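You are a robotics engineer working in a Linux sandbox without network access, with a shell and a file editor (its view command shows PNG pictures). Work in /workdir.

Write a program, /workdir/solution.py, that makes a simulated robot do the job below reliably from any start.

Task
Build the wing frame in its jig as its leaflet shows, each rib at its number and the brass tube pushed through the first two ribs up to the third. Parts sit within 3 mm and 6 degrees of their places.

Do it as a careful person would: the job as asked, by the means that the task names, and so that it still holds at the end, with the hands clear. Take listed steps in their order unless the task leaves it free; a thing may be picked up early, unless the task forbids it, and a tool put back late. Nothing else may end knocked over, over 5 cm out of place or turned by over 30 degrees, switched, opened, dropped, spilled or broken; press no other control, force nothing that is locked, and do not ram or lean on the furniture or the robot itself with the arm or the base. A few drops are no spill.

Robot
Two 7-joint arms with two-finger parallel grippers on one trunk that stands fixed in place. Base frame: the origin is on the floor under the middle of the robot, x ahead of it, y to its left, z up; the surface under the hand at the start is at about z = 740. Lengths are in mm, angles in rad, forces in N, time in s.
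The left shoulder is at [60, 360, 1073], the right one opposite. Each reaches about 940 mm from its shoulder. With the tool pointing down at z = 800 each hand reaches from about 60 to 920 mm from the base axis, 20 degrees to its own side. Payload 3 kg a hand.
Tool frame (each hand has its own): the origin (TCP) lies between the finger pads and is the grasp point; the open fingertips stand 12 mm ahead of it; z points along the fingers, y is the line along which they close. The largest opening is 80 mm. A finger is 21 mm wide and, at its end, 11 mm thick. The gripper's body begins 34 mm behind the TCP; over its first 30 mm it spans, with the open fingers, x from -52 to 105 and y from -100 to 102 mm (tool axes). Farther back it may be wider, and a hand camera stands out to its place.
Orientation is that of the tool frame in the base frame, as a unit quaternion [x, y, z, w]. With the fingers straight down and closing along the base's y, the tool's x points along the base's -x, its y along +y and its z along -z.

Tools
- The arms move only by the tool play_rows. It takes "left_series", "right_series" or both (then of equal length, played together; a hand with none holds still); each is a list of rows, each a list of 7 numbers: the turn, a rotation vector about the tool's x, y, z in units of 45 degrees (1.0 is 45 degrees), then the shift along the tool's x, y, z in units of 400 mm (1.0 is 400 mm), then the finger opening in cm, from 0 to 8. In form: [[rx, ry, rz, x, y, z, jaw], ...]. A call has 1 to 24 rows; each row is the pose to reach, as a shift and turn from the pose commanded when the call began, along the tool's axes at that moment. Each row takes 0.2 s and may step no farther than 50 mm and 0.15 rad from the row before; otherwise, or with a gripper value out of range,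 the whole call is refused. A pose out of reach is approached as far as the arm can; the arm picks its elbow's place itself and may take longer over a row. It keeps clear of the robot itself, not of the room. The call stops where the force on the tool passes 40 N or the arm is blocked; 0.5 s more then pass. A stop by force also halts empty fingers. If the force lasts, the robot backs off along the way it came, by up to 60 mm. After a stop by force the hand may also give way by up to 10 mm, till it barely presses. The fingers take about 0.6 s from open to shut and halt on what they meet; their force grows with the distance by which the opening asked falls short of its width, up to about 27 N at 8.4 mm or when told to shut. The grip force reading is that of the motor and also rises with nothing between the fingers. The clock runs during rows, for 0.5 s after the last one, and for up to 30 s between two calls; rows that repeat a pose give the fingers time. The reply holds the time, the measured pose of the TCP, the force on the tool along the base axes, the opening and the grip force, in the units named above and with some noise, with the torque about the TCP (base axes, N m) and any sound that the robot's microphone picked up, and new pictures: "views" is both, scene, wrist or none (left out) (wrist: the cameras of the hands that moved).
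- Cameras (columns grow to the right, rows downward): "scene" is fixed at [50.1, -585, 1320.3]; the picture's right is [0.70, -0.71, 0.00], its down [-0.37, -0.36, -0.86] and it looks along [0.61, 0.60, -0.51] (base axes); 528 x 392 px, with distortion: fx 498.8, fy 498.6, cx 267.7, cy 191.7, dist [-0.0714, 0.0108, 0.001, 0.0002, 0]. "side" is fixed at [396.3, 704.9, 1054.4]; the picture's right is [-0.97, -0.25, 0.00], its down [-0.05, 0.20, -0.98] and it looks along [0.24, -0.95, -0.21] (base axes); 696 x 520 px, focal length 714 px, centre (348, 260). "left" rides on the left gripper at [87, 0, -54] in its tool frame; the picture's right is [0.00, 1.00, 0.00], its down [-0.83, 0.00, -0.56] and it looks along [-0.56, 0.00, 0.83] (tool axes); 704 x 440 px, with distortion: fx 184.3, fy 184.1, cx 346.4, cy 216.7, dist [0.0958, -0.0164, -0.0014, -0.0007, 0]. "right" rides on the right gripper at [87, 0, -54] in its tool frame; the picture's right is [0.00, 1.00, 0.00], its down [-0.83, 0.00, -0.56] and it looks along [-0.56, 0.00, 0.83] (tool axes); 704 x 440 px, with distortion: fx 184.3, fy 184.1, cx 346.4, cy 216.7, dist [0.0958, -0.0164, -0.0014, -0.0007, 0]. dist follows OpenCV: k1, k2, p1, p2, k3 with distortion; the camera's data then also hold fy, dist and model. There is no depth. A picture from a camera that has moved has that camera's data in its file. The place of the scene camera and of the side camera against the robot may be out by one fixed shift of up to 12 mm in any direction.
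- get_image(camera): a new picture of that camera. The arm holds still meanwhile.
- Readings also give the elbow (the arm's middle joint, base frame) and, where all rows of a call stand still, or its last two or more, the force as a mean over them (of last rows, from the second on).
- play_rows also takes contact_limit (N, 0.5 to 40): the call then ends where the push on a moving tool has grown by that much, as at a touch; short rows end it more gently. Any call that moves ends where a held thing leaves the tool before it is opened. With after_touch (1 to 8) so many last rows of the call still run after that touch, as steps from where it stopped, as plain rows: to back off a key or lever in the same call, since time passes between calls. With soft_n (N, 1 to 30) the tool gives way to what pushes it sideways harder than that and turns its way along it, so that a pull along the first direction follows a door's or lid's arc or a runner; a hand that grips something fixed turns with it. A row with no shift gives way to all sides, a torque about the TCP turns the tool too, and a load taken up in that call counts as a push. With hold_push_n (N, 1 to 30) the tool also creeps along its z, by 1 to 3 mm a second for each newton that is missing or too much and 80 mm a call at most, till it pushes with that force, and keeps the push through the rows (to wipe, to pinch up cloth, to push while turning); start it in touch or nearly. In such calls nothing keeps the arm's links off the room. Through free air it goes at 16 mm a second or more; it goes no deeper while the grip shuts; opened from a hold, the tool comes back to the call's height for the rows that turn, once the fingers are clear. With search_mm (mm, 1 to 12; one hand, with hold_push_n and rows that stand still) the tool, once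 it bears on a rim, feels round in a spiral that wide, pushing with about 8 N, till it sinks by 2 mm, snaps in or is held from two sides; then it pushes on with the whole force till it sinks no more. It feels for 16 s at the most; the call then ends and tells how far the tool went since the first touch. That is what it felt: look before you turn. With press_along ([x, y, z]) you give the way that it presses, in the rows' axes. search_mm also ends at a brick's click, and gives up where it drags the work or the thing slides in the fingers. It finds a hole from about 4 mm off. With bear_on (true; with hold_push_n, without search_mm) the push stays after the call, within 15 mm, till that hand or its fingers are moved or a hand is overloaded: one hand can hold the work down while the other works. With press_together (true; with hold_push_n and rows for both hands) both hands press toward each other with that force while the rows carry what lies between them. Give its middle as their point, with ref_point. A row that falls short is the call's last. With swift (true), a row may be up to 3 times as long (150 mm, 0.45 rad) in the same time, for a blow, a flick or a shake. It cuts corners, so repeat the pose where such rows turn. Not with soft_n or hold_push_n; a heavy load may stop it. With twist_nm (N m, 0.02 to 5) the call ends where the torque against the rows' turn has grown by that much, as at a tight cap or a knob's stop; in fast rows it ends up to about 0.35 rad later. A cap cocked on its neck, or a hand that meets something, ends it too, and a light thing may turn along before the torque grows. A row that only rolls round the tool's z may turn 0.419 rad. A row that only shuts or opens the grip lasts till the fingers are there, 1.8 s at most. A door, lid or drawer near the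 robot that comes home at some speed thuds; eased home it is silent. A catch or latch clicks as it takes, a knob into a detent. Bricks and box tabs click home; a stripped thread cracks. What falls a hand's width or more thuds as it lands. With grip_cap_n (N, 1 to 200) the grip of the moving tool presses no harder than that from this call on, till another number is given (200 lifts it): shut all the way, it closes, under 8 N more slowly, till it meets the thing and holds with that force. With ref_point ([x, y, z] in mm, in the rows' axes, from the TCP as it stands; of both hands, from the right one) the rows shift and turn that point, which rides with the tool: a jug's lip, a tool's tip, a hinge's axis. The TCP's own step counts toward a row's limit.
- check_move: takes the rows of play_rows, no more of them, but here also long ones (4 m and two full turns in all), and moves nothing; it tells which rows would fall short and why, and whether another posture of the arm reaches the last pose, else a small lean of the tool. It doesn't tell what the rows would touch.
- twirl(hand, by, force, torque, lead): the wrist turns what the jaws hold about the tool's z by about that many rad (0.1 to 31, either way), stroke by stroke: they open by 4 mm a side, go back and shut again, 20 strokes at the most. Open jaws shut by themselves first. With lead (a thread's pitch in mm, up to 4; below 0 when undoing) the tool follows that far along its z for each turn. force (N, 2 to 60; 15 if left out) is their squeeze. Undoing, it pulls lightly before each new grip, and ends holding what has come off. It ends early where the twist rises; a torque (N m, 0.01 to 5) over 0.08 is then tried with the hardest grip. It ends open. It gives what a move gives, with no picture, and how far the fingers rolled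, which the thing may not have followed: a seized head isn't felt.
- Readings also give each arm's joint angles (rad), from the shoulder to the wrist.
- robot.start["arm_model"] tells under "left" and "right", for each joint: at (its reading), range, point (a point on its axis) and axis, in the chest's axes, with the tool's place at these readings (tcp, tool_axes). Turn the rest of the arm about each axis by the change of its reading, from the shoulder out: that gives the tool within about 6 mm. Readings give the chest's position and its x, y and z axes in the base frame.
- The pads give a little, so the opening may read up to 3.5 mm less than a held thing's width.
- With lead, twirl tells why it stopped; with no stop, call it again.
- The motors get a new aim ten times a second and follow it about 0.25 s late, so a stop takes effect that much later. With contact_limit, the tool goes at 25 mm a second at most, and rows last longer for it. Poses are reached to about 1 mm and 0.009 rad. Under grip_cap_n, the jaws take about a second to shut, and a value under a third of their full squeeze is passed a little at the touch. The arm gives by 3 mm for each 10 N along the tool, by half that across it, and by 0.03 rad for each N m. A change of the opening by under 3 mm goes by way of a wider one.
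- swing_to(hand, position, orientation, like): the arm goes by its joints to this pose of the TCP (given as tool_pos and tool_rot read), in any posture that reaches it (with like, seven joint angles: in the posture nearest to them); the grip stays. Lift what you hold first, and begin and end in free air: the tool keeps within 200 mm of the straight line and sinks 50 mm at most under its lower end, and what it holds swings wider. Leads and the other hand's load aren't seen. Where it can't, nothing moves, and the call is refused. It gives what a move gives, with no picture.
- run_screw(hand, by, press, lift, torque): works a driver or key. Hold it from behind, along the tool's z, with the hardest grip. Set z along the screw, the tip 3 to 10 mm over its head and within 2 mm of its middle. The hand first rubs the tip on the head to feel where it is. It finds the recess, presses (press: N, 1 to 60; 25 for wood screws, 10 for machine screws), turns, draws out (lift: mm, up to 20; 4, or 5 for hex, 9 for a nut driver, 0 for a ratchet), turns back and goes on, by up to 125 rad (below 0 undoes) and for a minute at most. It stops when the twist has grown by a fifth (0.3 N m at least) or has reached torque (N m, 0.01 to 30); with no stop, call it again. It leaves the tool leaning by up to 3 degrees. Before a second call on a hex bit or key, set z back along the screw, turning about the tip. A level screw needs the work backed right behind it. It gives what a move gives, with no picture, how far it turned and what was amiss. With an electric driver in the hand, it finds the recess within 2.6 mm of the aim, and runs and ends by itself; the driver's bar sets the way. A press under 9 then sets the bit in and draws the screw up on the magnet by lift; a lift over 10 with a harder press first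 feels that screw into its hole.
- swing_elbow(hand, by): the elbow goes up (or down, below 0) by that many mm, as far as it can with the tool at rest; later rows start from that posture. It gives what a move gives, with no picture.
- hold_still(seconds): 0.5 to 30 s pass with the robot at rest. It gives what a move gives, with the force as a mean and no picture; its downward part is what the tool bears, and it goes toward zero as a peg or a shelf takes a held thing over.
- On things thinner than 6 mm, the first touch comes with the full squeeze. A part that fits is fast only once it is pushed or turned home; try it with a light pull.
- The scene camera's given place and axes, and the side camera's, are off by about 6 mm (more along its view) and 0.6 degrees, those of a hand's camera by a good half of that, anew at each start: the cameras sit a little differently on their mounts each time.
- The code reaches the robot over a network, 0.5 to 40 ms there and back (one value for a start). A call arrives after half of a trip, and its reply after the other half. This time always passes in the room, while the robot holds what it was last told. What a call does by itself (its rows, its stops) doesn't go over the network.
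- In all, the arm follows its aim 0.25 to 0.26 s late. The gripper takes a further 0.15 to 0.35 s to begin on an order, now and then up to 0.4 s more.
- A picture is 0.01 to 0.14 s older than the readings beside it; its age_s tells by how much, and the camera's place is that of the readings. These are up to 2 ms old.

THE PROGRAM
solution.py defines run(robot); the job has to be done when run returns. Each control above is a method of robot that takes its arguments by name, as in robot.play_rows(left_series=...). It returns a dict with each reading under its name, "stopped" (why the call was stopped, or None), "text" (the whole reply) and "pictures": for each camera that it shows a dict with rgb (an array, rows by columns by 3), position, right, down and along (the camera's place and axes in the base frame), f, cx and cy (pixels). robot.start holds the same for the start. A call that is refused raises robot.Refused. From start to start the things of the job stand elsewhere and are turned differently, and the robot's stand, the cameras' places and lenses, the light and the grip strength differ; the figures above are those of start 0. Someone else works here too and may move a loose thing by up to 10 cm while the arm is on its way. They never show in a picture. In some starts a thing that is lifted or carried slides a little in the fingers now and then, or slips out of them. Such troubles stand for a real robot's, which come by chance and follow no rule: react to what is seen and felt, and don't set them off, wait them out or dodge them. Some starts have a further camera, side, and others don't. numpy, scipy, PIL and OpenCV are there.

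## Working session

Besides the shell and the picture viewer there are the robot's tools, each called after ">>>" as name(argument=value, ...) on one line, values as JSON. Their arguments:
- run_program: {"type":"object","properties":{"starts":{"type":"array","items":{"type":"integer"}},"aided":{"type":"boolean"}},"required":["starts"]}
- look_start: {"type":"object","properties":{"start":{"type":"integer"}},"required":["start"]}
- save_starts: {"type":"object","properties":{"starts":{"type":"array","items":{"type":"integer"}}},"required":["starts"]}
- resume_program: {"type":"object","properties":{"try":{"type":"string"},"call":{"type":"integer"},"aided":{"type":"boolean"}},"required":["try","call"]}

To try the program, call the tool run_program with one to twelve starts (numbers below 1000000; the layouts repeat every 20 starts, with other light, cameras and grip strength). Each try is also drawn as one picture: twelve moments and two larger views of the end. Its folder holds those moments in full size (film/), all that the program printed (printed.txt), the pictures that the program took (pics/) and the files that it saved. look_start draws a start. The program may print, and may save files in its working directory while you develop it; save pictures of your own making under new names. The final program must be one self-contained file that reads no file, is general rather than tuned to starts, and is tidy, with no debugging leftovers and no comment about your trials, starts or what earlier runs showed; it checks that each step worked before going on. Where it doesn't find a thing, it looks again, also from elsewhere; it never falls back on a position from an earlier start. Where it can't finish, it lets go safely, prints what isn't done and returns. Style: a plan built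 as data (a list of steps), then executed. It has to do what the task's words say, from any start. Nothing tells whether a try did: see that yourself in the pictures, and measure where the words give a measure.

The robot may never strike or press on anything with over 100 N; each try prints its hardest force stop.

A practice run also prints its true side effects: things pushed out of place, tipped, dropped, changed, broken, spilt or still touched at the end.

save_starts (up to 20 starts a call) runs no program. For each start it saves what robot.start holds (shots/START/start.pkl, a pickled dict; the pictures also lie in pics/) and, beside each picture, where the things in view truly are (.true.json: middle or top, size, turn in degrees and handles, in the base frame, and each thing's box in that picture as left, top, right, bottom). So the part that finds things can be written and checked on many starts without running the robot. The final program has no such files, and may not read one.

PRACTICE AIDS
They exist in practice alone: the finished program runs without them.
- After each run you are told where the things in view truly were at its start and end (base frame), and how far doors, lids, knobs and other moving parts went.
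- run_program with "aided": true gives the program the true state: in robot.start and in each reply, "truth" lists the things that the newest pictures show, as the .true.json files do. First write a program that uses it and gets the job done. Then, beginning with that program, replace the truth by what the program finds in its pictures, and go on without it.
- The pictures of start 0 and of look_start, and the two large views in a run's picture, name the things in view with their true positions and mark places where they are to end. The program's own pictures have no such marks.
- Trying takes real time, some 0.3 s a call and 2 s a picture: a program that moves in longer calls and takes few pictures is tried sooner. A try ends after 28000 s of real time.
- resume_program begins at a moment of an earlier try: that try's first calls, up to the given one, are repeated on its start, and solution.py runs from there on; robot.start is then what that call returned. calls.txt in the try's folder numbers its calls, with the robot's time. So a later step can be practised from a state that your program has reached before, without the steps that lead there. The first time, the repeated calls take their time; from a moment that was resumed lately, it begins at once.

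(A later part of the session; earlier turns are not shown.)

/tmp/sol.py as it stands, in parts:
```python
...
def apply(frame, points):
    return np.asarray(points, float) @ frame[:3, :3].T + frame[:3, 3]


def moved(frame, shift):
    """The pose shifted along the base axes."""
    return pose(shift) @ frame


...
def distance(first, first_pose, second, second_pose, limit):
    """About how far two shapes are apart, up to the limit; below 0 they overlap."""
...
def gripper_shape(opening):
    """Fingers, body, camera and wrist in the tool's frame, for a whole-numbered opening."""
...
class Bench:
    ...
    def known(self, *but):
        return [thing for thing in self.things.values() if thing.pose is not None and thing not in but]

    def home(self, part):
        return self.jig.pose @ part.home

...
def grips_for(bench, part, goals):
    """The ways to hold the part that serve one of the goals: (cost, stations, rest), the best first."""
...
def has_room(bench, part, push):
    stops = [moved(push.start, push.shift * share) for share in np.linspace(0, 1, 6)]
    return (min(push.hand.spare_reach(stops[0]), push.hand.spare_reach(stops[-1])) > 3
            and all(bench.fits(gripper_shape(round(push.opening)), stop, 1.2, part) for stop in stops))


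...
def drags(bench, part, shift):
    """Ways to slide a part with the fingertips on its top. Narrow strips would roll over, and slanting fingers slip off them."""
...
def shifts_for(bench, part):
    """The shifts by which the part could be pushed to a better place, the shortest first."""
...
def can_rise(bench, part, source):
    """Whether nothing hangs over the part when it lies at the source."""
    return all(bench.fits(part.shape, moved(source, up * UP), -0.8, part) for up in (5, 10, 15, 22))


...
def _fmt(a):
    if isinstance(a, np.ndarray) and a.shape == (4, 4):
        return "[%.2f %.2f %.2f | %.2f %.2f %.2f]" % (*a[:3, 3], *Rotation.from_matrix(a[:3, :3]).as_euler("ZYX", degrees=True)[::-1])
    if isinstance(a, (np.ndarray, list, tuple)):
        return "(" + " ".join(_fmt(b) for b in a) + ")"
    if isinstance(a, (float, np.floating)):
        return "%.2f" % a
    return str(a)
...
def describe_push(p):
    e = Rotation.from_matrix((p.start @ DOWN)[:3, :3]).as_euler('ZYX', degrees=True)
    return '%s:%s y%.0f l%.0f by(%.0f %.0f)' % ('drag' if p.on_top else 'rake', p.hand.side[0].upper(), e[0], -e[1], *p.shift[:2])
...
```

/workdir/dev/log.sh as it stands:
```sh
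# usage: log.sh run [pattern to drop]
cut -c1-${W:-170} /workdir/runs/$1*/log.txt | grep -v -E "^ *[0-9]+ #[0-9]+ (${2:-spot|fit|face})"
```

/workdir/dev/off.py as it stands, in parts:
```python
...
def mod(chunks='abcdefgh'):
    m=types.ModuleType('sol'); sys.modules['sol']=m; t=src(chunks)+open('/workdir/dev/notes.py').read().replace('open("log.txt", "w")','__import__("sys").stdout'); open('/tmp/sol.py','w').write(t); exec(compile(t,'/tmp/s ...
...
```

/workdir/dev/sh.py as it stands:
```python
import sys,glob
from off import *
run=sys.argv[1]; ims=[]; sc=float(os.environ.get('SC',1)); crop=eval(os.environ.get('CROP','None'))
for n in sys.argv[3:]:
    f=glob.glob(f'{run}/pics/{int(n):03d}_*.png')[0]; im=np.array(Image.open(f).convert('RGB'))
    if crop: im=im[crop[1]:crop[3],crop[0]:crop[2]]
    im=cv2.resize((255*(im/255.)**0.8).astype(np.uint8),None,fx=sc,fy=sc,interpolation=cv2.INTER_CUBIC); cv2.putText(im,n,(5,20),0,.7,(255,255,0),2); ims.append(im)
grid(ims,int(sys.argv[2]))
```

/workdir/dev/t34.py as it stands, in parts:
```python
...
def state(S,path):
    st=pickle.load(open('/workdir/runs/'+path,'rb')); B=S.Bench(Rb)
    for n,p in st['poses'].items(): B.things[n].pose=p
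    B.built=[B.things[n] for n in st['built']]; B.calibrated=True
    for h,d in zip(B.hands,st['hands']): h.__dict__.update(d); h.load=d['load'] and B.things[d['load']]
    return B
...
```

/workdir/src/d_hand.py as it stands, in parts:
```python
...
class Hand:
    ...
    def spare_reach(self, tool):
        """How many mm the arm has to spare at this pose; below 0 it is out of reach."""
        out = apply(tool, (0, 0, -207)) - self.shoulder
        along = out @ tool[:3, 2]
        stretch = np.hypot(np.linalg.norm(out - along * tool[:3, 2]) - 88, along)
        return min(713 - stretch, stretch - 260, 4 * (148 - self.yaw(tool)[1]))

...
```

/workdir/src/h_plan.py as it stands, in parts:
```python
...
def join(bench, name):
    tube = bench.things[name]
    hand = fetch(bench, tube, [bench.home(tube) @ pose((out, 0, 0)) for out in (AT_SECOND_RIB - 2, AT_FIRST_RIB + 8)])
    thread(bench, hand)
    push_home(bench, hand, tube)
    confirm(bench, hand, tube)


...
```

View /workdir/runs/027_start32/film.png

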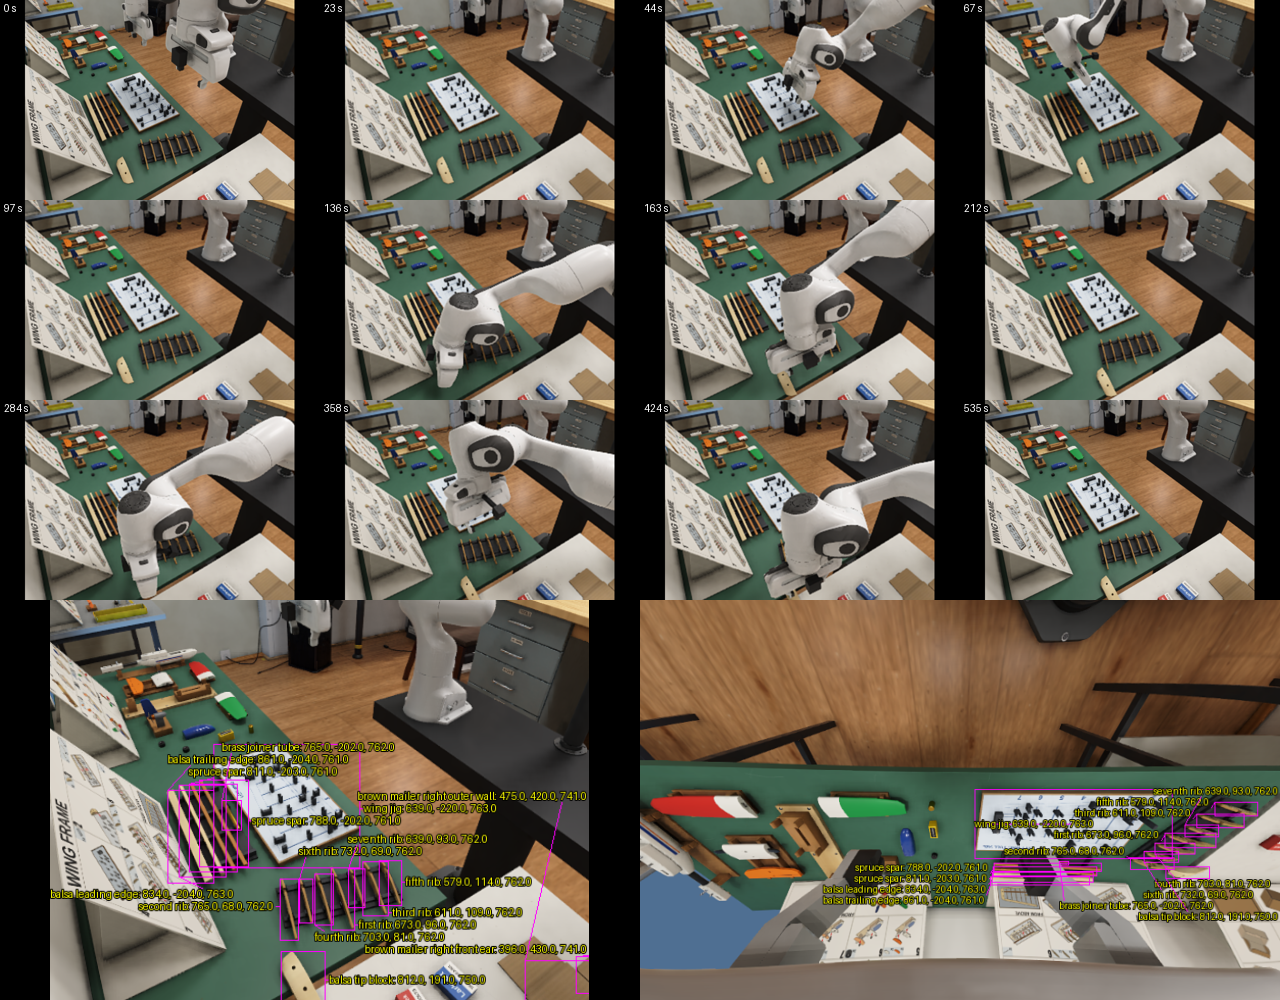

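```bash
cd /workdir; python dev/sh.py runs/027_start32 2 19 21 99 101 153 156; ls runs/027_start32/film
```

```text
00_0s.png
01_23s.png
02_44s.png
03_67s.png
04_97s.png
05_136s.png
06_163s.png
07_212s.png
08_284s.png
09_358s.png
10_424s.png
11_535s.png
```

View /workdir/pics/sheet.png

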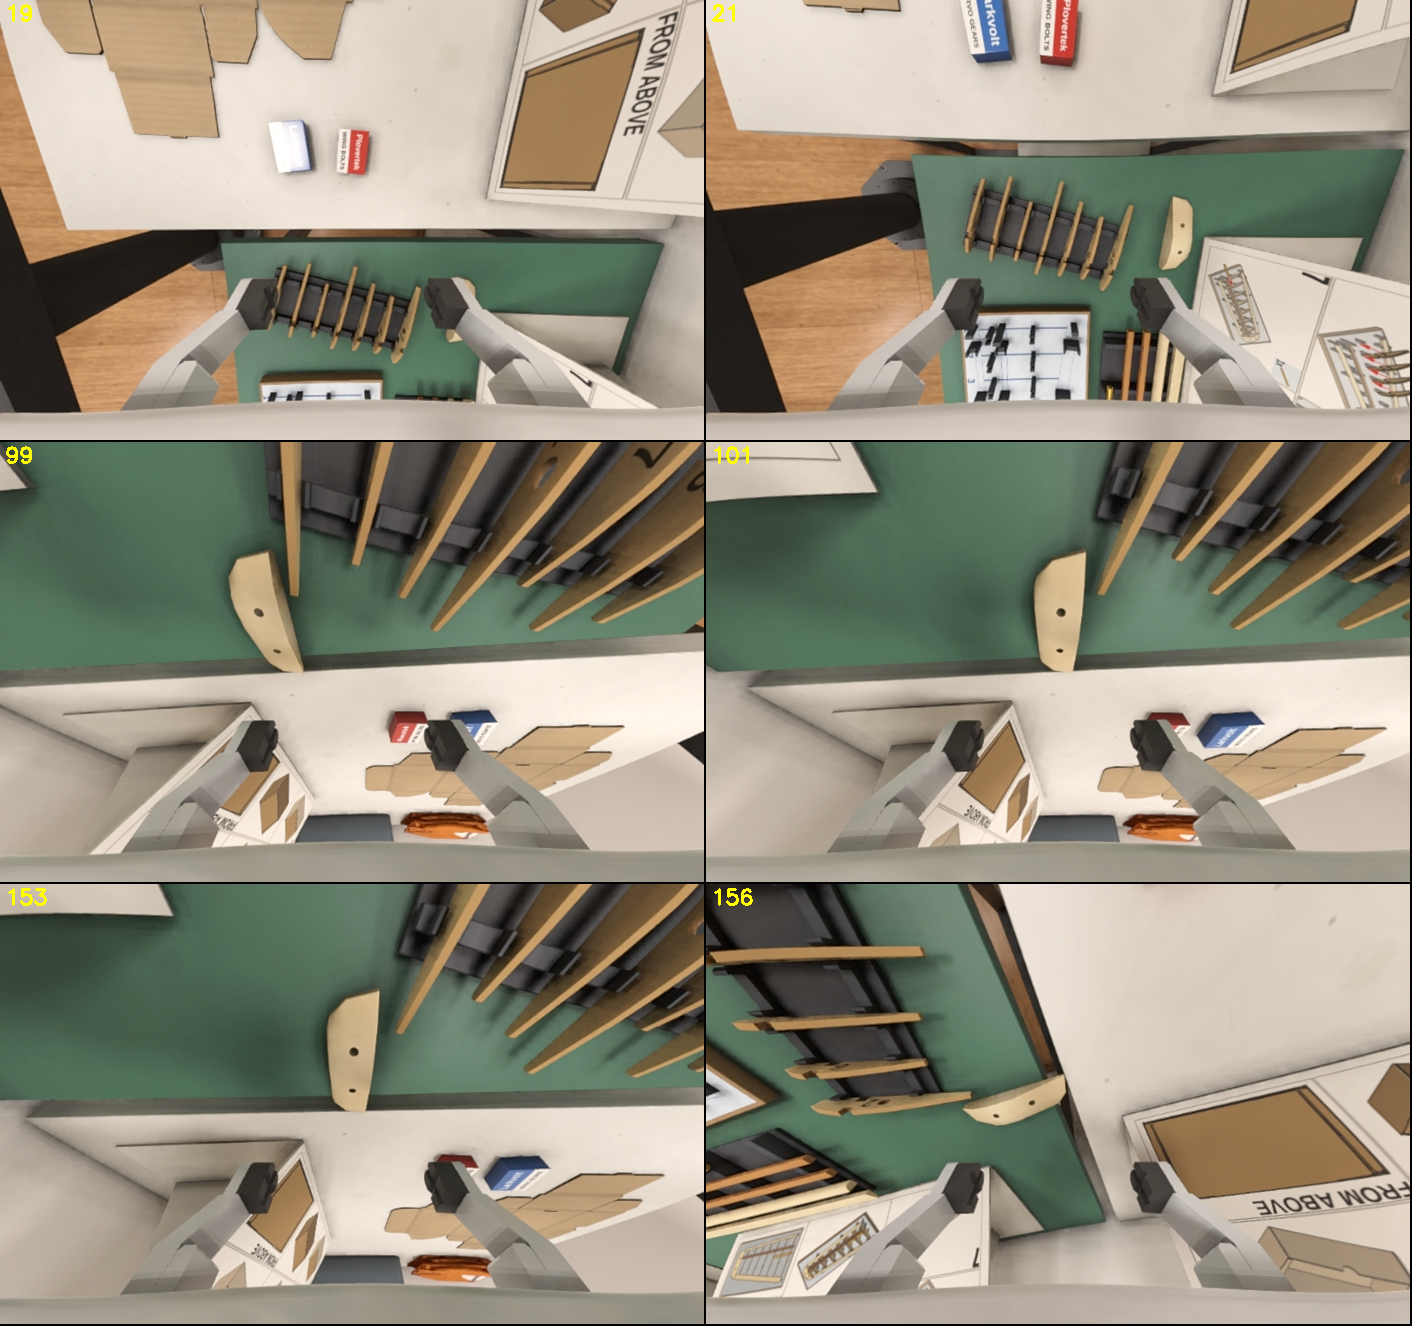

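```bash
cd /workdir; grep -c SHORT runs/02[5-7]*/log.txt; W=170 sh dev/log.sh 027_start36 'face|STATE|ribs|press |spot|fit|found|drag|last look|T-held|HOLD|gripped' | cut -c1-190
```

```text
runs/025_start20/log.txt:0
runs/025_start21/log.txt:0
runs/025_start28/log.txt:0
runs/025_start32/log.txt:0
runs/025_start33/log.txt:0
runs/025_start36/log.txt:0
runs/026_start21/log.txt:0
runs/026_start32/log.txt:0
runs/026_start36/log.txt:0
runs/026_start5/log.txt:0
runs/027_start32/log.txt:16
runs/027_start33/log.txt:0
runs/027_start34/log.txt:1
runs/027_start36/log.txt:0
runs/027_start41/log.txt:0
runs/027_start5/log.txt:0
   4 #0 STEP find the jig and the parts 0
  58 #42 mount right [-0.49 2.66 4.49 | -0.11 -0.13 0.52]
  59 #42 SETBACK the pictures of the jig do not agree 
 118 #82 mount right [-0.90 2.49 4.49 | -0.12 0.04 0.48]
 119 #82 mount left [1.14 1.10 5.67 | -0.52 -0.10 0.03]
 141 #87 STEP find the jig and the parts 1
 141 #87 STEP set the tip block on its pins 0
 149 #87 route tip block 30.31 R x-17 z18.0 l8 r5 o44 c17 drag:R y-156 l-28 by(-42 -24)
 174 #97 route tip block 30.21 R x-17 z18.0 l8 r5 o44 c17 drag:R y-156 l-28 by(-42 -24)
 187 #110 shove down True (0.44 0.41 -0.91) (0.30 -0.70 1.10)
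 194 #116 shoved (-40.86 -23.49 -0.31) (-41.57 -24.00 0.00) (-1.10 0.70 2.80)
 197 #117 route tip block 18.20 R x-17 z18.0 l8 r5 o44 c18 None
 202 #120 T-moved tip block (842.00 1.00 750.00 -10.00 0.00) (806.00 -21.00 750.00 -12.00 0.00)
 211 #124 route tip block 17.40 R x-17 z18.0 l16 r0 o42 c17 None
 243 #157 poke 0 0 16 [-0.51 -0.01 0.30 | -0.15 -0.22 0.04] (-0.71 -0.31 4.31)
 247 #161 T-moved tip block (628.00 -366.00 808.00 -90.00 0.00) (626.00 -365.00 777.00 -90.00 0.00)
 250 #163 PLACED tip block 0.92 [0.24 -0.01 -0.09 | 0.35 0.14 0.23] (0.24 0.22 0.21)
 250 #163 STEP lay the lower spar 0
 251 #163 route lower spar 21.47 R x-56 z9.5 l0 r6 o11 c21 None
 270 #176 route lower spar 21.47 R x-56 z9.5 l0 r6 o11 c21 None
 292 #197 poke 0 0 8 [-0.09 0.41 -0.50 | -0.09 -0.53 0.25] (-0.30 0.01 3.93)
 295 #201 slid True [-147.67 0.56 -2.59 | -0.04 -5.48 0.33] (2.83 0.14 -0.06)
 298 #202 levelled [-0.89 0.74 0.09 | -0.02 -0.77 0.17] (1.40 0.80 1.40)
 299 #203 pressed [-0.92 0.76 -0.07 | -0.02 -0.61 0.08] (0.89 0.29 4.10)
 303 #207 T-moved lower spar (606.00 -198.00 813.00 -90.00 5.00) (605.00 -204.00 770.00 -90.00 0.00)
 310 #214 PLACED lower spar 0.98 [-0.89 0.52 0.82 | -0.40 -0.12 0.02] (0.89 0.58 1.12)
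 310 #214 STEP lay the leading edge 0
 313 #214 route leading edge 25.80 R x-56 z9.5 l0 r9 o15 c15 rake:R y0 l8 by(-22 -0)
 328 #226 route leading edge 25.80 R x-56 z9.5 l0 r9 o15 c15 rake:R y0 l8 by(-22 -0)
 336 #236 shove down False (0.13 0.38 -0.38) (0.60 1.30 -1.60)
 340 #244 shoved (-21.07 -0.12 0.22) (-22.00 -0.14 0.00) (-0.30 0.10 0.30)
 342 #245 route leading edge 17.70 R x-12 z9.5 l0 r9 o15 c18 None
 346 #247 T-moved leading edge (846.00 -220.00 763.00 -90.00 0.00) (829.00 -220.00 763.00 -90.00 0.00)
 358 #256 route leading edge 19.70 R x-56 z9.5 l0 r9 o13 c20 None
 383 #288 poke 0 0 9 [-0.53 1.01 -0.53 | -0.07 -0.16 0.22] (0.69 -0.11 4.11)
 387 #292 slid True [-149.06 0.77 -1.64 | 0.08 -2.46 0.06] (2.79 0.08 0.05)
 389 #293 levelled [-2.07 0.55 0.06 | 0.21 -0.43 -0.02] (1.92 0.31 2.80)
 391 #295 pressed [-2.16 1.01 0.06 | 0.21 -0.44 0.14] (0.50 0.09 4.32)
 394 #299 T-moved leading edge (571.00 -200.00 807.00 -88.00 3.00) (571.00 -205.00 772.00 -87.00 0.00)
 402 #306 PLACED leading edge 0.97 [-1.74 0.56 0.44 | 1.61 -0.03 0.01] (1.74 0.58 0.51)
 402 #306 STEP lay the trailing edge 0
 410 #317 shove down False (-0.92 -1.08 -0.01) (0.10 0.10 -0.30)
 414 #325 shoved (-11.32 -0.28 -0.11) (-11.00 0.00 0.00) (-0.70 -1.20 0.70)
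 419 #326 route trailing edge 25.96 R x-56 z9.5 l0 r6 o22 c13 drag:R y0 l20 by(-52 -0)
 423 #328 T-moved upper spar (800.00 -220.00 761.00 -90.00 0.00) (792.00 -220.00 761.00 -90.00 0.00)
 435 #337 route trailing edge 25.96 R x-56 z9.5 l0 r6 o22 c13 drag:R y0 l20 by(-52 -0)
 446 #349 shove down True (-0.04 0.11 -0.15) (1.00 -0.60 1.30)
 454 #355 shoved (-51.54 -0.39 0.85) (-52.00 -0.05 -0.00) (0.50 -0.20 1.50)
 457 #356 route trailing edge 19.70 R x-56 z9.5 l0 r9 o20 c20 None
 460 #358 T-moved trailing edge (873.00 -220.00 761.00 -90.00 0.00) (826.00 -220.00 761.00 -90.00 0.00)
 470 #367 route trailing edge 19.70 R x-56 z9.5 l0 r9 o20 c20 None
 492 #394 poke 0 0 9 [0.03 -0.12 -1.71 | -0.23 0.15 -0.14] (0.14 0.22 3.90)
 496 #398 slid True [-150.57 0.28 -2.63 | -0.05 -1.79 0.02] (2.68 0.07 -0.33)
 497 #399 levelled [-3.37 0.31 -1.13 | -0.09 -0.08 0.02] (3.36 -0.25 2.30)
 499 #400 pressed [-3.36 0.21 -1.23 | -0.09 -0.08 0.02] (0.76 1.14 4.78)
 503 #404 T-moved leading edge (571.00 -205.00 772.00 -87.00 0.00) (571.00 -202.00 772.00 -87.00 0.00)
 503 #404 T-moved trailing edge (693.00 -198.00 805.00 -98.00 9.00) (690.00 -205.00 770.00 -98.00 0.00)
 511 #411 PLACED trailing edge 0.96 [-1.32 0.10 0.35 | 0.36 -0.12 0.04] (1.32 0.21 0.65)
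 511 #411 STEP stand rib 1 at its number 0
 512 #411 route rib 1 3.33 R x20 z19.5 l0 r0 o16 c3 None
 518 #417 route rib 1 3.33 R x20 z19.5 l0 r0 o16 c3 None
 543 #444 poke 0 0 23 [-0.42 0.49 0.23 | 0.33 -0.23 -0.09] (0.79 0.19 3.73)
 547 #448 T-moved rib 1 (636.00 -60.00 809.00 -90.00 1.00) (636.00 -59.00 777.00 -90.00 0.00)
 549 #450 PLACED rib 1 0.96 [0.68 0.34 0.30 | -0.06 -0.09 -0.02] (0.68 0.35 0.46)
 549 #450 STEP stand rib 2 at its number 0
 549 #450 route rib 2 9.73 Lf x20 z19.5 l8 r0 o16 c10 None
 561 #459 route rib 2 9.73 Lf x20 z19.5 l8 r0 o16 c10 None
 594 #491 poke 0 0 14 [-0.33 -0.53 0.25 | 0.09 0.16 0.00] (-0.51 -0.47 4.21)
 598 #495 T-moved rib 2 (633.00 -103.00 808.00 -90.00 0.00) (632.00 -103.00 777.00 -90.00 0.00)
 600 #497 PLACED rib 2 0.95 [-0.80 0.22 0.23 | -0.27 0.16 0.10] (0.80 0.38 0.32)
 600 #497 STEP stand rib 3 at its number 0
 601 #497 route rib 3 3.33 R x20 z19.5 l0 r0 o16 c3 None
 612 #507 route rib 3 3.33 R x20 z19.5 l0 r0 o16 c3 None
 641 #540 poke 0 0 14 [1.13 0.84 5.82 | 0.08 0.14 -0.35] (-0.19 0.03 4.49)
 650 #551 poke -1 0 14 [-1.21 0.58 0.26 | 0.09 -0.32 0.11] (-0.64 -0.57 3.87)
 654 #555 T-moved rib 3 (632.00 -148.00 809.00 -90.00 0.00) (631.00 -147.00 777.00 -90.00 0.00)
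 656 #557 PLACED rib 3 0.94 [-0.68 0.35 0.32 | -0.16 -0.06 -0.21] (0.68 0.46 0.42)
 656 #557 STEP stand rib 4 at its number 0
 657 #557 route rib 4 3.33 R x20 z19.5 l0 r0 o16 c3 None
 665 #564 route rib 4 3.33 R x20 z19.5 l0 r0 o16 c3 None
 688 #591 poke 0 0 14 [0.50 -0.20 5.50 | -0.11 0.03 -0.03] (0.23 0.35 3.99)
 696 #599 poke -1 0 14 [-0.73 0.29 -0.18 | -0.11 -0.20 -0.03] (0.01 0.88 4.48)
 700 #603 T-moved rib 4 (629.00 -193.00 809.00 -90.00 0.00) (629.00 -192.00 777.00 -90.00 0.00)
 703 #605 PLACED rib 4 0.97 [-0.52 0.04 0.16 | -0.55 0.02 -0.02] (0.52 0.05 0.17)
 703 #605 STEP stand rib 5 at its number 0
 703 #605 SETBACK there is no room to grip the rib 5 
 730 #620 STEP stand rib 5 at its number 1
 731 #620 route rib 5 3.33 R x20 z19.5 l0 r0 o16 c3 None
 742 #629 route rib 5 3.33 R x20 z19.5 l0 r0 o16 c3 None
 768 #662 poke 0 0 14 [0.15 -0.01 0.40 | 0.07 0.02 -0.03] (0.10 0.94 4.53)
 773 #666 T-moved rib 5 (629.00 -236.00 809.00 -90.00 0.00) (628.00 -236.00 777.00 -90.00 0.00)
 775 #668 PLACED rib 5 0.94 [0.72 -0.52 0.08 | -0.61 0.13 -0.09] (0.72 0.63 0.14)
 775 #668 STEP stand rib 6 at its number 0
 775 #668 route rib 6 7.79 R x20 z19.5 l8 r0 o16 c8 None
 783 #675 route rib 6 7.68 R x20 z19.5 l8 r0 o16 c8 None
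 810 #707 poke 0 0 14 [-0.31 0.27 0.04 | 0.25 -0.13 -0.00] (-0.19 0.76 3.77)
 813 #711 T-moved rib 6 (627.00 -281.00 808.00 -90.00 0.00) (626.00 -280.00 777.00 -90.00 0.00)
 816 #713 PLACED rib 6 0.92 [1.13 -0.24 0.40 | -0.06 0.35 0.12] (1.13 0.30 0.56)
 816 #713 STEP stand rib 7 at its number 0
 816 #713 route rib 7 3.33 R x20 z19.5 l0 r0 o16 c3 None
 823 #720 route rib 7 3.33 R x20 z19.5 l0 r0 o16 c3 None
 846 #745 poke 0 0 14 [-0.72 0.23 0.28 | -0.31 0.14 -0.03] (-0.93 0.79 4.56)
 850 #749 T-moved rib 7 (623.00 -324.00 807.00 -90.00 0.00) (623.00 -324.00 777.00 -90.00 0.00)
 852 #751 PLACED rib 7 0.89 [0.14 -0.34 0.43 | -0.19 0.24 0.01] (0.14 0.34 0.53)
 852 #751 STEP lay the upper spar 0
 853 #751 route upper spar 3.33 R x-56 z9.5 l0 r0 o20 c3 None
 864 #763 route upper spar 3.33 R x-56 z9.5 l0 r0 o20 c3 None
 885 #787 poke 0 0 11 [-0.45 0.04 1.03 | 0.11 -0.33 0.36] (0.19 0.58 4.26)
 890 #791 slid True [-148.37 -0.09 -0.04 | 0.18 -2.43 0.44] (2.57 -0.18 0.94)
 892 #792 levelled [-1.35 0.12 1.24 | 0.02 -0.65 0.36] (2.50 -0.20 -0.30)
 895 #794 pressed [-1.08 -0.00 0.58 | -0.14 -0.48 0.36] (0.66 -0.16 4.24)
 899 #798 T-moved upper spar (606.00 -200.00 820.00 -90.00 2.00) (605.00 -204.00 784.00 -90.00 0.00)
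 906 #805 PLACED upper spar 0.95 [-0.89 -0.07 0.32 | -0.00 -0.05 0.29] (0.90 0.80 0.44)
 906 #805 STEP push the tube through ribs 1 and 2 up to rib 3 0
 907 #805 SETBACK there is no room to grip the tube 
 928 #821 STEP push the tube through ribs 1 and 2 up to rib 3 1
 929 #821 SETBACK there is no room to grip the tube 
 954 #839 STEP push the tube through ribs 1 and 2 up to rib 3 2
 955 #839 SETBACK there is no room to grip the tube 
 981 #857 STEP push the tube through ribs 1 and 2 up to rib 3 3
 982 #857 SETBACK there is no room to grip the tube 
 986 #860 UNDONE (push the tube through ribs 1 and 2 up to rib 3 check the whole frame)
```

```bash
cd /workdir; W=170 sh dev/log.sh 027_start34 'face|STATE|ribs|press |spot|fit|found|drag|last look|T-held|HOLD' | cut -c1-190 | head -64
```

```text
   2 #0 STEP find the jig and the parts 0
  65 #43 mount right [-3.41 -0.01 -3.63 | -0.21 -0.34 -0.16]
  68 #43 mount left [1.12 1.34 -11.46 | 0.13 0.39 0.05]
 110 #52 STEP set the tip block on its pins 0
 118 #52 route tip block 44.17 Lf x-17 z18.0 l0 r0 o42 c31 REST drag:L y-17 l10 by(-42 24)
 136 #60 route tip block 44.17 Lf x-17 z18.0 l0 r0 o42 c31 REST drag:L y-17 l10 by(-42 24)
 142 #65 shove down True (0.04 -0.49 0.12) (-0.80 0.60 0.20)
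 148 #71 shoved (-42.46 23.81 0.02) (-41.57 24.00 0.00) (2.30 -0.90 2.30)
 154 #72 route tip block 31.33 Lf x-17 z18.0 l0 r0 o42 c31 REST None
 158 #74 T-moved tip block (830.00 137.00 750.00 13.00 0.00) (787.00 162.00 750.00 13.00 0.00)
 168 #78 route tip block 31.33 Lf x-17 z18.0 l0 r0 o42 c31 REST None
 179 #90 gripped tip block 29.70 (-0.15 -0.91 0.03) (-0.09 -0.12 0.07)
 186 #92 stopped stopped in row 6 (left hand): the held thing left the tool; the commanded pose is now the measured one
 186 #92 SOUND (heard: thud)
 186 #92 SHORT [790.24 145.53 835.00 | -179.94 0.09 102.70] [790.40 145.90 834.90 | -179.96 0.32 102.59] 39.18 time: 195.8 (0.02 1.02 0.41 1.18 -0.40 1.03 -0.89)
 186 #92 SETBACK the left hand stopped in row 6 (left hand): the held thing left the tool; the commanded pose is now the measured one 
 194 #97 T-moved tip block (787.00 162.00 750.00 13.00 0.00) (788.00 155.00 750.00 7.00 0.00)
 239 #118 STEP set the tip block on its pins 1
 242 #118 route tip block 31.33 Lf x-17 z18.0 l0 r0 o42 c31 REST None
 257 #125 route tip block 31.33 Lf x-17 z18.0 l0 r0 o42 c31 REST None
 265 #131 gripped tip block 29.80 (-0.16 0.27 -0.16) (0.04 0.13 0.19)
 283 #142 lowered [0.16 -0.37 0.14 | 0.08 -0.08 -0.12] (-0.20 0.70 -0.10)
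 288 #144 route tip block 13.00 R x-17 z18.0 l0 r0 o35 c13 None
 296 #150 T-moved tip block (788.00 155.00 750.00 7.00 0.00) (623.00 -139.00 764.00 0.00 0.00)
 302 #154 route tip block 13.00 R x-17 z18.0 l0 r0 o35 c13 None
 311 #166 gripped tip block 29.80 (0.02 -0.31 0.50) (0.08 0.02 -0.03)
 328 #180 poke 0 0 16 [0.03 0.40 -0.03 | -0.22 -0.13 -0.39] (-1.44 0.24 4.72)
 332 #184 T-moved tip block (627.00 -266.00 809.00 -90.00 1.00) (626.00 -266.00 777.00 -91.00 0.00)
 335 #186 PLACED tip block 0.97 [0.35 -0.20 0.15 | 0.32 0.40 -0.40] (0.35 0.56 0.52)
 335 #186 STEP lay the lower spar 0
 336 #186 route lower spar 21.47 R x-56 z9.5 l0 r6 o11 c21 None
 350 #198 route lower spar 19.46 R x-56 z9.5 l0 r3 o11 c19 None
 357 #207 gripped lower spar 7.20 (-0.13 -0.10 -0.43) (0.02 -0.04 0.03)
 372 #221 poke 0 0 8 [-0.23 -0.62 -2.32 | -0.13 0.19 -0.20] (-0.08 0.68 3.99)
 377 #226 slid True [-147.57 0.35 -3.23 | -0.03 -4.91 -0.04] (2.69 0.00 0.11)
 380 #227 levelled [-1.29 0.29 -1.93 | 0.21 0.03 -0.04] (1.29 1.50 5.20)
 381 #228 pressed [-1.29 0.37 -1.93 | 0.21 0.03 0.04] (0.76 -0.11 4.07)
 384 #232 T-moved lower spar (605.00 -100.00 811.00 -90.00 5.00) (605.00 -104.00 770.00 -90.00 0.00)
 392 #239 PLACED lower spar 0.98 [-0.67 0.30 0.99 | -0.30 -0.09 -0.07] (0.67 0.47 1.22)
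 392 #239 STEP lay the leading edge 0
 394 #239 route leading edge 23.40 R x-56 z9.5 l0 r6 o14 c13 rake:R y-1 l16 by(-22 0)
 409 #251 route leading edge 23.40 R x-56 z9.5 l0 r6 o14 c13 rake:R y-1 l16 by(-22 0)
 418 #263 shove down False (0.02 -0.64 0.50) (0.90 0.30 0.30)
 422 #269 shoved (-22.38 0.86 -0.30) (-22.00 0.20 0.00) (0.10 0.30 -0.20)
 423 #270 route leading edge 12.80 R x-56 z9.5 l0 r6 o14 c13 None
 427 #272 T-moved leading edge (843.00 -123.00 763.00 -91.00 0.00) (822.00 -123.00 763.00 -90.00 0.00)
 436 #281 route leading edge 12.80 R x-56 z9.5 l0 r6 o14 c13 None
 446 #296 gripped leading edge 6.90 (-0.07 -0.01 -0.12) (-0.24 -0.03 -0.13)
 460 #306 poke 0 0 9 [0.02 -0.21 -0.84 | -0.02 0.36 0.03] (-0.53 0.11 4.00)
 467 #311 slid True [-149.29 -0.01 -0.74 | 0.14 -2.10 0.19] (2.89 -0.26 -0.14)
 468 #312 levelled [-2.63 0.41 -0.30 | -0.13 0.18 0.19] (3.80 0.03 2.10)
 469 #313 pressed [-2.53 0.25 -0.30 | -0.13 0.18 0.03] (1.04 0.87 4.38)
 473 #317 T-moved leading edge (570.00 -99.00 809.00 -87.00 4.00) (571.00 -105.00 772.00 -87.00 0.00)
 480 #324 PLACED leading edge 0.97 [-1.52 0.53 0.56 | 1.43 -0.05 -0.01] (1.52 0.54 0.70)
 480 #324 STEP lay the trailing edge 0
 489 #335 shove down False (-0.27 -0.29 0.51) (1.00 1.00 -0.20)
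 492 #343 shoved (-11.47 -0.29 0.71) (-11.00 0.11 0.00) (0.10 -0.20 -0.40)
 501 #344 SETBACK there is no room to grip the trailing edge 
 507 #347 T-moved upper spar (797.00 -122.00 761.00 -91.00 0.00) (788.00 -122.00 761.00 -91.00 0.00)
 543 #366 STEP lay the trailing edge 1
 551 #366 SETBACK there is no room to grip the trailing edge 
 599 #392 STEP lay the trailing edge 2
 602 #392 route trailing edge 23.56 R x-56 z9.5 l0 r3 o21 c10 rake:R y179 l-45 by(-54 0)
 621 #403 route trailing edge 20.97 R x-56 z9.5 l0 r6 o29 c8 rake:R y180 l-45 by(-50 0)
```

```bash
cd /workdir; cat dev/t34.py dev/layouts.py dev/t28.py | head -120; ls runs/027_start36/state* runs/027_start41/state* runs/027_start34/state* | tr '\n' ' '; W=170 sh dev/log.sh 027_start34 'face|STATE|ribs|press |spot|fit|found|drag|last look|T-held|HOLD' | cut -c1-190 | sed -n 65,80p
```

```text
from off import *
from layouts import Rb
def state(S,path):
    st=pickle.load(open('/workdir/runs/'+path,'rb')); B=S.Bench(Rb)
    for n,p in st['poses'].items(): B.things[n].pose=p
    B.built=[B.things[n] for n in st['built']]; B.calibrated=True
    for h,d in zip(B.hands,st['hands']): h.__dict__.update(d); h.load=d['load'] and B.things[d['load']]
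    return B
if __name__=='__main__':
    S=mod('abcdefg')
    B=state(S,'026_start32/'+os.path.basename(glob.glob('/workdir/runs/026_start32/state_*')[0])); p=B.things['tip block']
    print(S._fmt(B.leaflet.pose),S._fmt(p.pose))
    r=S.choose_route(B,p,[B.home(p)]); h=r.grip.hand; tool=S.moved(r.grip.tool,(p.pose-r.source)[:3,3]); print(S._fmt(tool))
    for back,up,asides in ((0, 70, (60, -60, 0)), (0, 120, (-110, 110, 30, -30)), (70, 90, (60, -60, 0)), (140, 110, (60, -60, 0))):
        for a in asides:
            t=S.moved(tool@S.pose((-20,a,0)),(-back,0,up)); print(back,up,a,'%.0f'%h.spare_reach(t),B.is_free(h,t,80),h.yaw(t))
from off import *
import re,ast
def truths():
    D={}
    for l in open('/workdir/all.txt'):
        if l.startswith('====='): cur=int(l.split()[1]);D[cur]={}
        else:
            m=re.match(r'\s+(.*?) (\[.*?\]) (\[.*?\]) (\S+) (\[.*\])',l)
            D[cur].setdefault(m[1],[]).append((np.array(ast.literal_eval(m[2])),float(m[4])))
    return D
D=truths()
class Rb: start={f'{s}_{k}':v for s in('left','right') for k,v in dict(tool_pos=[430,470 if s=='left' else -470,1010],tool_rot=[0,1,0,0],finger_gap=80,ft_force=[0,0,0]).items()}
ORD='first second third fourth fifth sixth seventh'.split(); SLOT={5:0,3:1,7:2,1:3,4:4,6:5,2:6}
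def bench(S,n):
    pose=S.pose; d=D[n]; B=S.Bench(Rb); K=B.things
    c,y=d['wing jig'][0]; B.jig.pose=pose((c[0],c[1],754.2),z=y+90)
    jx,jy=(589,-170) if n==0 else c[:2]
    B.leaflet.pose=pose((jx+250,jy+90,740))
    c,y=d['balsa trailing edge'][0]; B.rack.pose=pose((c[0],c[1],740),z=y+90)@pose((-48,0,0))
    for nm,x in (('trailing edge',48),('leading edge',21),('lower spar',-2),('upper spar',-25)): K[nm].pose=B.rack.pose@pose((x,0,18),z=90)
    c,y=d['balsa tip block'][0]; K['tip block'].pose=pose((c[0],c[1],740),z=y+90)
    c,y=d['brass joiner tube'][0]; y=y if y>0 else y+180; K['tube'].pose=pose(c,z=y,y=-12 if n in(8,13) else 0)
    for k in range(7):
        if ORD[k]+' rib' in d:
            c,y=d[ORD[k]+' rib'][0]; t=K[f'rib {k+1}']; mid=(t.shape.low+t.shape.high)[0]/2
            B.holder.pose=pose((c[0],c[1],740),z=y)@pose((-S.SLOTS[SLOT[k+1]],15.5-mid,0)); break
    for k in range(7): K[f'rib {k+1}'].pose=B.holder.pose@pose((S.SLOTS[SLOT[k+1]],-15.5,12),z=90)
    return B
from layouts import *
S=mod('abcdef'); pose=S.pose
import itertools
ims=[]
for n in map(int,sys.argv[1:]):
    B=bench(S,n); K=B.things
    im=np.full((760,480,3),255,np.uint8)
    for t in B.known():
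        sh=t.bulk
        c=S.apply(t.pose,sh.corners)
        if t.name=='leaflet': c=c[c[:,2]<741]
        if t.name=='jig':
            for p in S.apply(t.pose,sh.centres): cv2.circle(im,(int(p[0]-440),int(340-p[1])),3,(0,0,0),-1)
        cv2.polylines(im,[cv2.convexHull(np.int32(np.c_[c[:,0]-440,340-c[:,1]]))],True,(200,100,0) if t.kind!='fixture' else (0,0,0))
    cv2.putText(im,str(n),(5,20),0,.7,(0,0,255),2); ims.append(im)
grid(ims,len(ims))
runs/027_start34/state_167.pkl runs/027_start34/state_186.pkl runs/027_start34/state_208.pkl runs/027_start34/state_239.pkl runs/027_start34/state_297.pkl runs/027_start34/state_324.pkl runs/027_start34/state_455.pkl runs/027_start34/state_481.pkl runs/027_start34/state_499.pkl runs/027_start34/state_52.pkl runs/027_start34/state_520.pkl runs/027_start34/state_539.pkl runs/027_start34/state_559.pkl runs/027_start34/state_589.pkl runs/027_start34/state_610.pkl runs/027_start34/state_638.pkl runs/027_start34/state_656.pkl runs/027_start34/state_686.pkl runs/027_start34/state_702.pkl runs/027_start34/state_718.pkl runs/027_start34/state_736.pkl runs/027_start34/state_754.pkl runs/027_start34/state_768.pkl runs/027_start34/state_793.pkl runs/027_start34/state_825.pkl runs/027_start34/state_892.pkl runs/027_start36/state_143.pkl runs/027_start36/state_163.pkl runs/027_start36/state_185.pkl runs/027_start36/state_214.pkl runs/027_start36/state_273.pkl runs/027_start36/state_306.pkl runs/027_start36/state_382.pkl runs/027_start36/state_411.pkl runs/027_start36/state_430.pkl runs/027_start36/state_450.pkl runs/027_start36/state_477.pkl runs/027_start36/state_497.pkl runs/027_start36/state_526.pkl runs/027_start36/state_557.pkl runs/027_start36/state_583.pkl runs/027_start36/state_605.pkl runs/027_start36/state_648.pkl runs/027_start36/state_668.pkl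 runs/027_start36/state_693.pkl runs/027_start36/state_713.pkl runs/027_start36/state_731.pkl runs/027_start36/state_751.pkl runs/027_start36/state_779.pkl runs/027_start36/state_805.pkl runs/027_start36/state_87.pkl runs/027_start41/state_138.pkl runs/027_start41/state_159.pkl runs/027_start41/state_190.pkl runs/027_start41/state_220.pkl runs/027_start41/state_255.pkl runs/027_start41/state_279.pkl runs/027_start41/state_50.pkl  631 #414 shove down False (-0.09 0.24 -0.74) (0.50 0.60 -0.10)
 639 #422 shoved (-48.49 0.44 2.46) (-50.00 0.41 -0.00) (0.80 -0.20 -0.30)
 641 #423 route trailing edge 9.80 R x-56 z9.5 l0 r6 o25 c10 None
 644 #426 T-moved trailing edge (870.00 -123.00 761.00 -91.00 0.00) (824.00 -121.00 761.00 -90.00 0.00)
 655 #435 route trailing edge 12.80 R x-56 z9.5 l0 r6 o22 c13 None
 668 #454 gripped trailing edge 14.70 (0.50 -0.21 0.51) (-0.03 0.09 -0.09)
 679 #463 poke 0 0 9 [0.12 -0.23 0.55 | 0.13 -0.03 0.04] (-0.22 -0.01 4.45)
 685 #468 slid True [-149.63 0.60 -0.73 | 0.30 -1.97 0.04] (2.83 -0.46 0.01)
 686 #469 levelled [-2.61 0.05 1.36 | 0.10 -0.27 -0.12] (2.29 0.21 1.40)
 687 #470 pressed [-2.51 -0.05 1.28 | 0.02 -0.20 -0.12] (0.90 0.64 4.12)
 691 #474 T-moved leading edge (571.00 -105.00 772.00 -87.00 0.00) (571.00 -102.00 772.00 -87.00 0.00)
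 691 #474 T-moved trailing edge (690.00 -99.00 805.00 -98.00 6.00) (690.00 -104.00 770.00 -98.00 0.00)
 698 #481 PLACED trailing edge 0.98 [-1.31 0.06 0.44 | 0.71 -0.11 -0.14] (1.31 0.41 0.71)
 698 #481 STEP stand rib 1 at its number 0
 699 #481 route rib 1 7.33 Lf x20 z19.5 l0 r0 o16 c7 None
 709 #491 route rib 1 9.00 Lf x20 z19.5 l0 r0 o12 c9 None
```

```bash
cd /workdir/dev; cat > t36.py <<'EOF'
from t34 import *
S=mod('abcdefg'); pose=S.pose
def why(B,part,tool,opening,lim=8):
    g=S.gripper_shape(round(opening))
    out=[(t.name,S.distance(g,tool,t.bulk,t.pose,lim)) for t in B.known(part)]
    return ' '.join('%s %.1f'%o for o in out if o[1]<lim)+' tbl %.1f'%(S.apply(tool,g.corners)[:,2].min()-740)
if __name__=='__main__':
    B=state(S,'027_start36/state_805.pkl'); p=B.things['tube']
    for t in B.known(): print(t.name,S._fmt(t.pose))
    sh=S.shifts_for(B,p); print(len(sh),[S._fmt(s) for s in sh][-6:])
    print(why(B,p,p.pose,0))
    print([S.distance(p.shape,S.moved(p.pose,1.8*S.UP),t.bulk,t.pose,30) for t in (B.jig,B.rack)])
    for push in S.drags(B,p,np.array([0,-60,0.])):
        print(S.describe_push(push),'%.0f'%push.hand.spare_reach(push.start),why(B,p,push.start,0),S.has_room(B,p,push))
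    B=state(S,'027_start36/state_605.pkl'); p=B.things['rib 5']
    for t in B.known(): print(t.name,S._fmt(t.pose))
    print(len(S.grips_for(B,p,[(0,[B.home(p)],None)])),S.can_rise(B,p,p.pose))
    for up in (5,10,15,22): print([(t.name,round(S.distance(p.shape,S.moved(p.pose,up*S.UP),t.bulk,t.pose,3),2)) for t in B.known(p)if S.distance(p.shape,S.moved(p.pose,up*S.UP),t.bulk,t.pose,3)<3])
EOF
python t36.py
```

```text
jig [639.15 -220.37 753.97 | -0.05 -0.01 0.00]
rib holder [675.76 38.38 740.00 | -0.00 0.00 -1.01]
stick holder [825.13 -219.97 740.00 | -0.00 -0.00 0.00]
leaflet [887.43 -130.03 740.00 | 0.00 -0.00 -0.09]
trailing edge [690.97 -203.56 766.67 | -0.02 0.05 82.24]
leading edge [571.46 -203.56 766.64 | -0.01 0.05 92.60]
lower spar [605.65 -203.56 766.65 | -0.01 0.05 90.00]
upper spar [605.65 -203.55 780.45 | -0.01 0.05 90.00]
rib 1 [605.65 -60.36 766.52 | -0.05 -0.01 0.00]
rib 2 [605.65 -104.36 766.56 | -0.05 -0.01 0.00]
rib 3 [605.65 -148.36 766.60 | -0.05 -0.01 0.00]
rib 4 [605.65 -192.36 766.64 | -0.05 -0.01 0.00]
rib 5 [605.65 -236.36 766.68 | -0.05 -0.01 0.00]
rib 6 [605.65 -280.36 766.72 | -0.05 -0.01 0.00]
rib 7 [605.65 -324.36 766.76 | -0.05 -0.01 0.00]
tip block [626.35 -365.76 766.80 | -0.05 -0.01 0.00]
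tube [755.81 -283.28 743.36 | 0.01 -2.14 86.45]
0 []
jig -0.2 stick holder -0.7 tbl -228.4
[np.float64(13.760017918828964), np.float64(4.934080773676705)]
drag:R y176 l-0 by(0 -60) 91 stick holder 1.4 tbl 7.4 False
drag:R y-4 l-0 by(0 -60) 92 stick holder 1.4 tbl 7.4 False
drag:R y176 l-0 by(0 -60) 90 stick holder 1.4 tbl 7.4 False
drag:R y-4 l-0 by(0 -60) 94 jig 6.8 stick holder 2.2 tbl 7.4 True
drag:R y176 l-0 by(0 -60) 91 jig 6.8 stick holder 2.2 tbl 7.4 True
drag:R y-4 l-0 by(0 -60) 90 stick holder 1.4 tbl 7.4 False
drag:R y176 l-0 by(0 -60) 88 stick holder 1.4 tbl 7.4 False
drag:R y-4 l-0 by(0 -60) 96 jig 4.8 stick holder 4.1 tbl 7.4 True
drag:R y176 l-0 by(0 -60) 92 jig 4.8 stick holder 4.1 tbl 7.4 True
drag:R y-4 l-0 by(0 -60) 88 stick holder 1.4 tbl 7.4 False
drag:L y176 l-0 by(0 -60) -153 stick holder 1.4 tbl 7.4 False
drag:L y-4 l-0 by(0 -60) -153 stick holder 1.4 tbl 7.4 False
drag:L y176 l-0 by(0 -60) -155 stick holder 1.4 tbl 7.4 False
drag:L y-4 l-0 by(0 -60) -152 jig 6.8 stick holder 2.2 tbl 7.4 False
drag:L y176 l-0 by(0 -60) -152 jig 6.8 stick holder 2.2 tbl 7.4 False
drag:L y-4 l-0 by(0 -60) -155 stick holder 1.4 tbl 7.4 False
drag:L y176 l-0 by(0 -60) -156 stick holder 1.4 tbl 7.4 False
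drag:L y-4 l-0 by(0 -60) -150 jig 4.8 stick holder 4.1 tbl 7.4 False
drag:L y176 l-0 by(0 -60) -150 jig 4.8 stick holder 4.1 tbl 7.4 False
drag:L y-4 l-0 by(0 -60) -156 stick holder 1.4 tbl 7.4 False
jig [639.19 -219.99 754.22 | 0.14 -0.03 0.02]
rib holder [675.23 38.55 740.00 | 0.00 0.00 -0.67]
stick holder [825.00 -220.17 740.00 | -0.00 -0.00 -0.03]
leaflet [886.70 -129.00 740.00 | -0.00 -0.00 -0.60]
trailing edge [691.00 -203.20 766.99 | -0.01 -0.14 82.26]
leading edge [571.48 -203.24 766.92 | -0.04 -0.14 92.63]
lower spar [605.67 -203.23 766.94 | -0.03 -0.14 90.02]
upper spar [792.10 -220.06 758.60 | 0.00 0.00 89.88]
rib 1 [605.62 -60.03 767.29 | 0.14 -0.03 0.02]
rib 2 [605.63 -104.03 767.18 | 0.14 -0.03 0.02]
rib 3 [605.65 -148.03 767.07 | 0.14 -0.03 0.02]
rib 4 [605.67 -192.03 766.97 | 0.14 -0.03 0.02]
rib 5 [577.80 25.04 752.03 | 0.00 -0.00 89.12]
rib 6 [739.30 22.57 752.03 | 0.00 -0.00 89.22]
rib 7 [642.52 24.03 751.99 | 0.00 0.00 89.29]
tip block [626.44 -365.42 766.55 | 0.14 -0.03 0.02]
tube [756.25 -282.97 743.28 | -0.00 -2.96 87.24]
18 False
[('rib holder', np.float64(-0.84))]
[]
[]
[]
```

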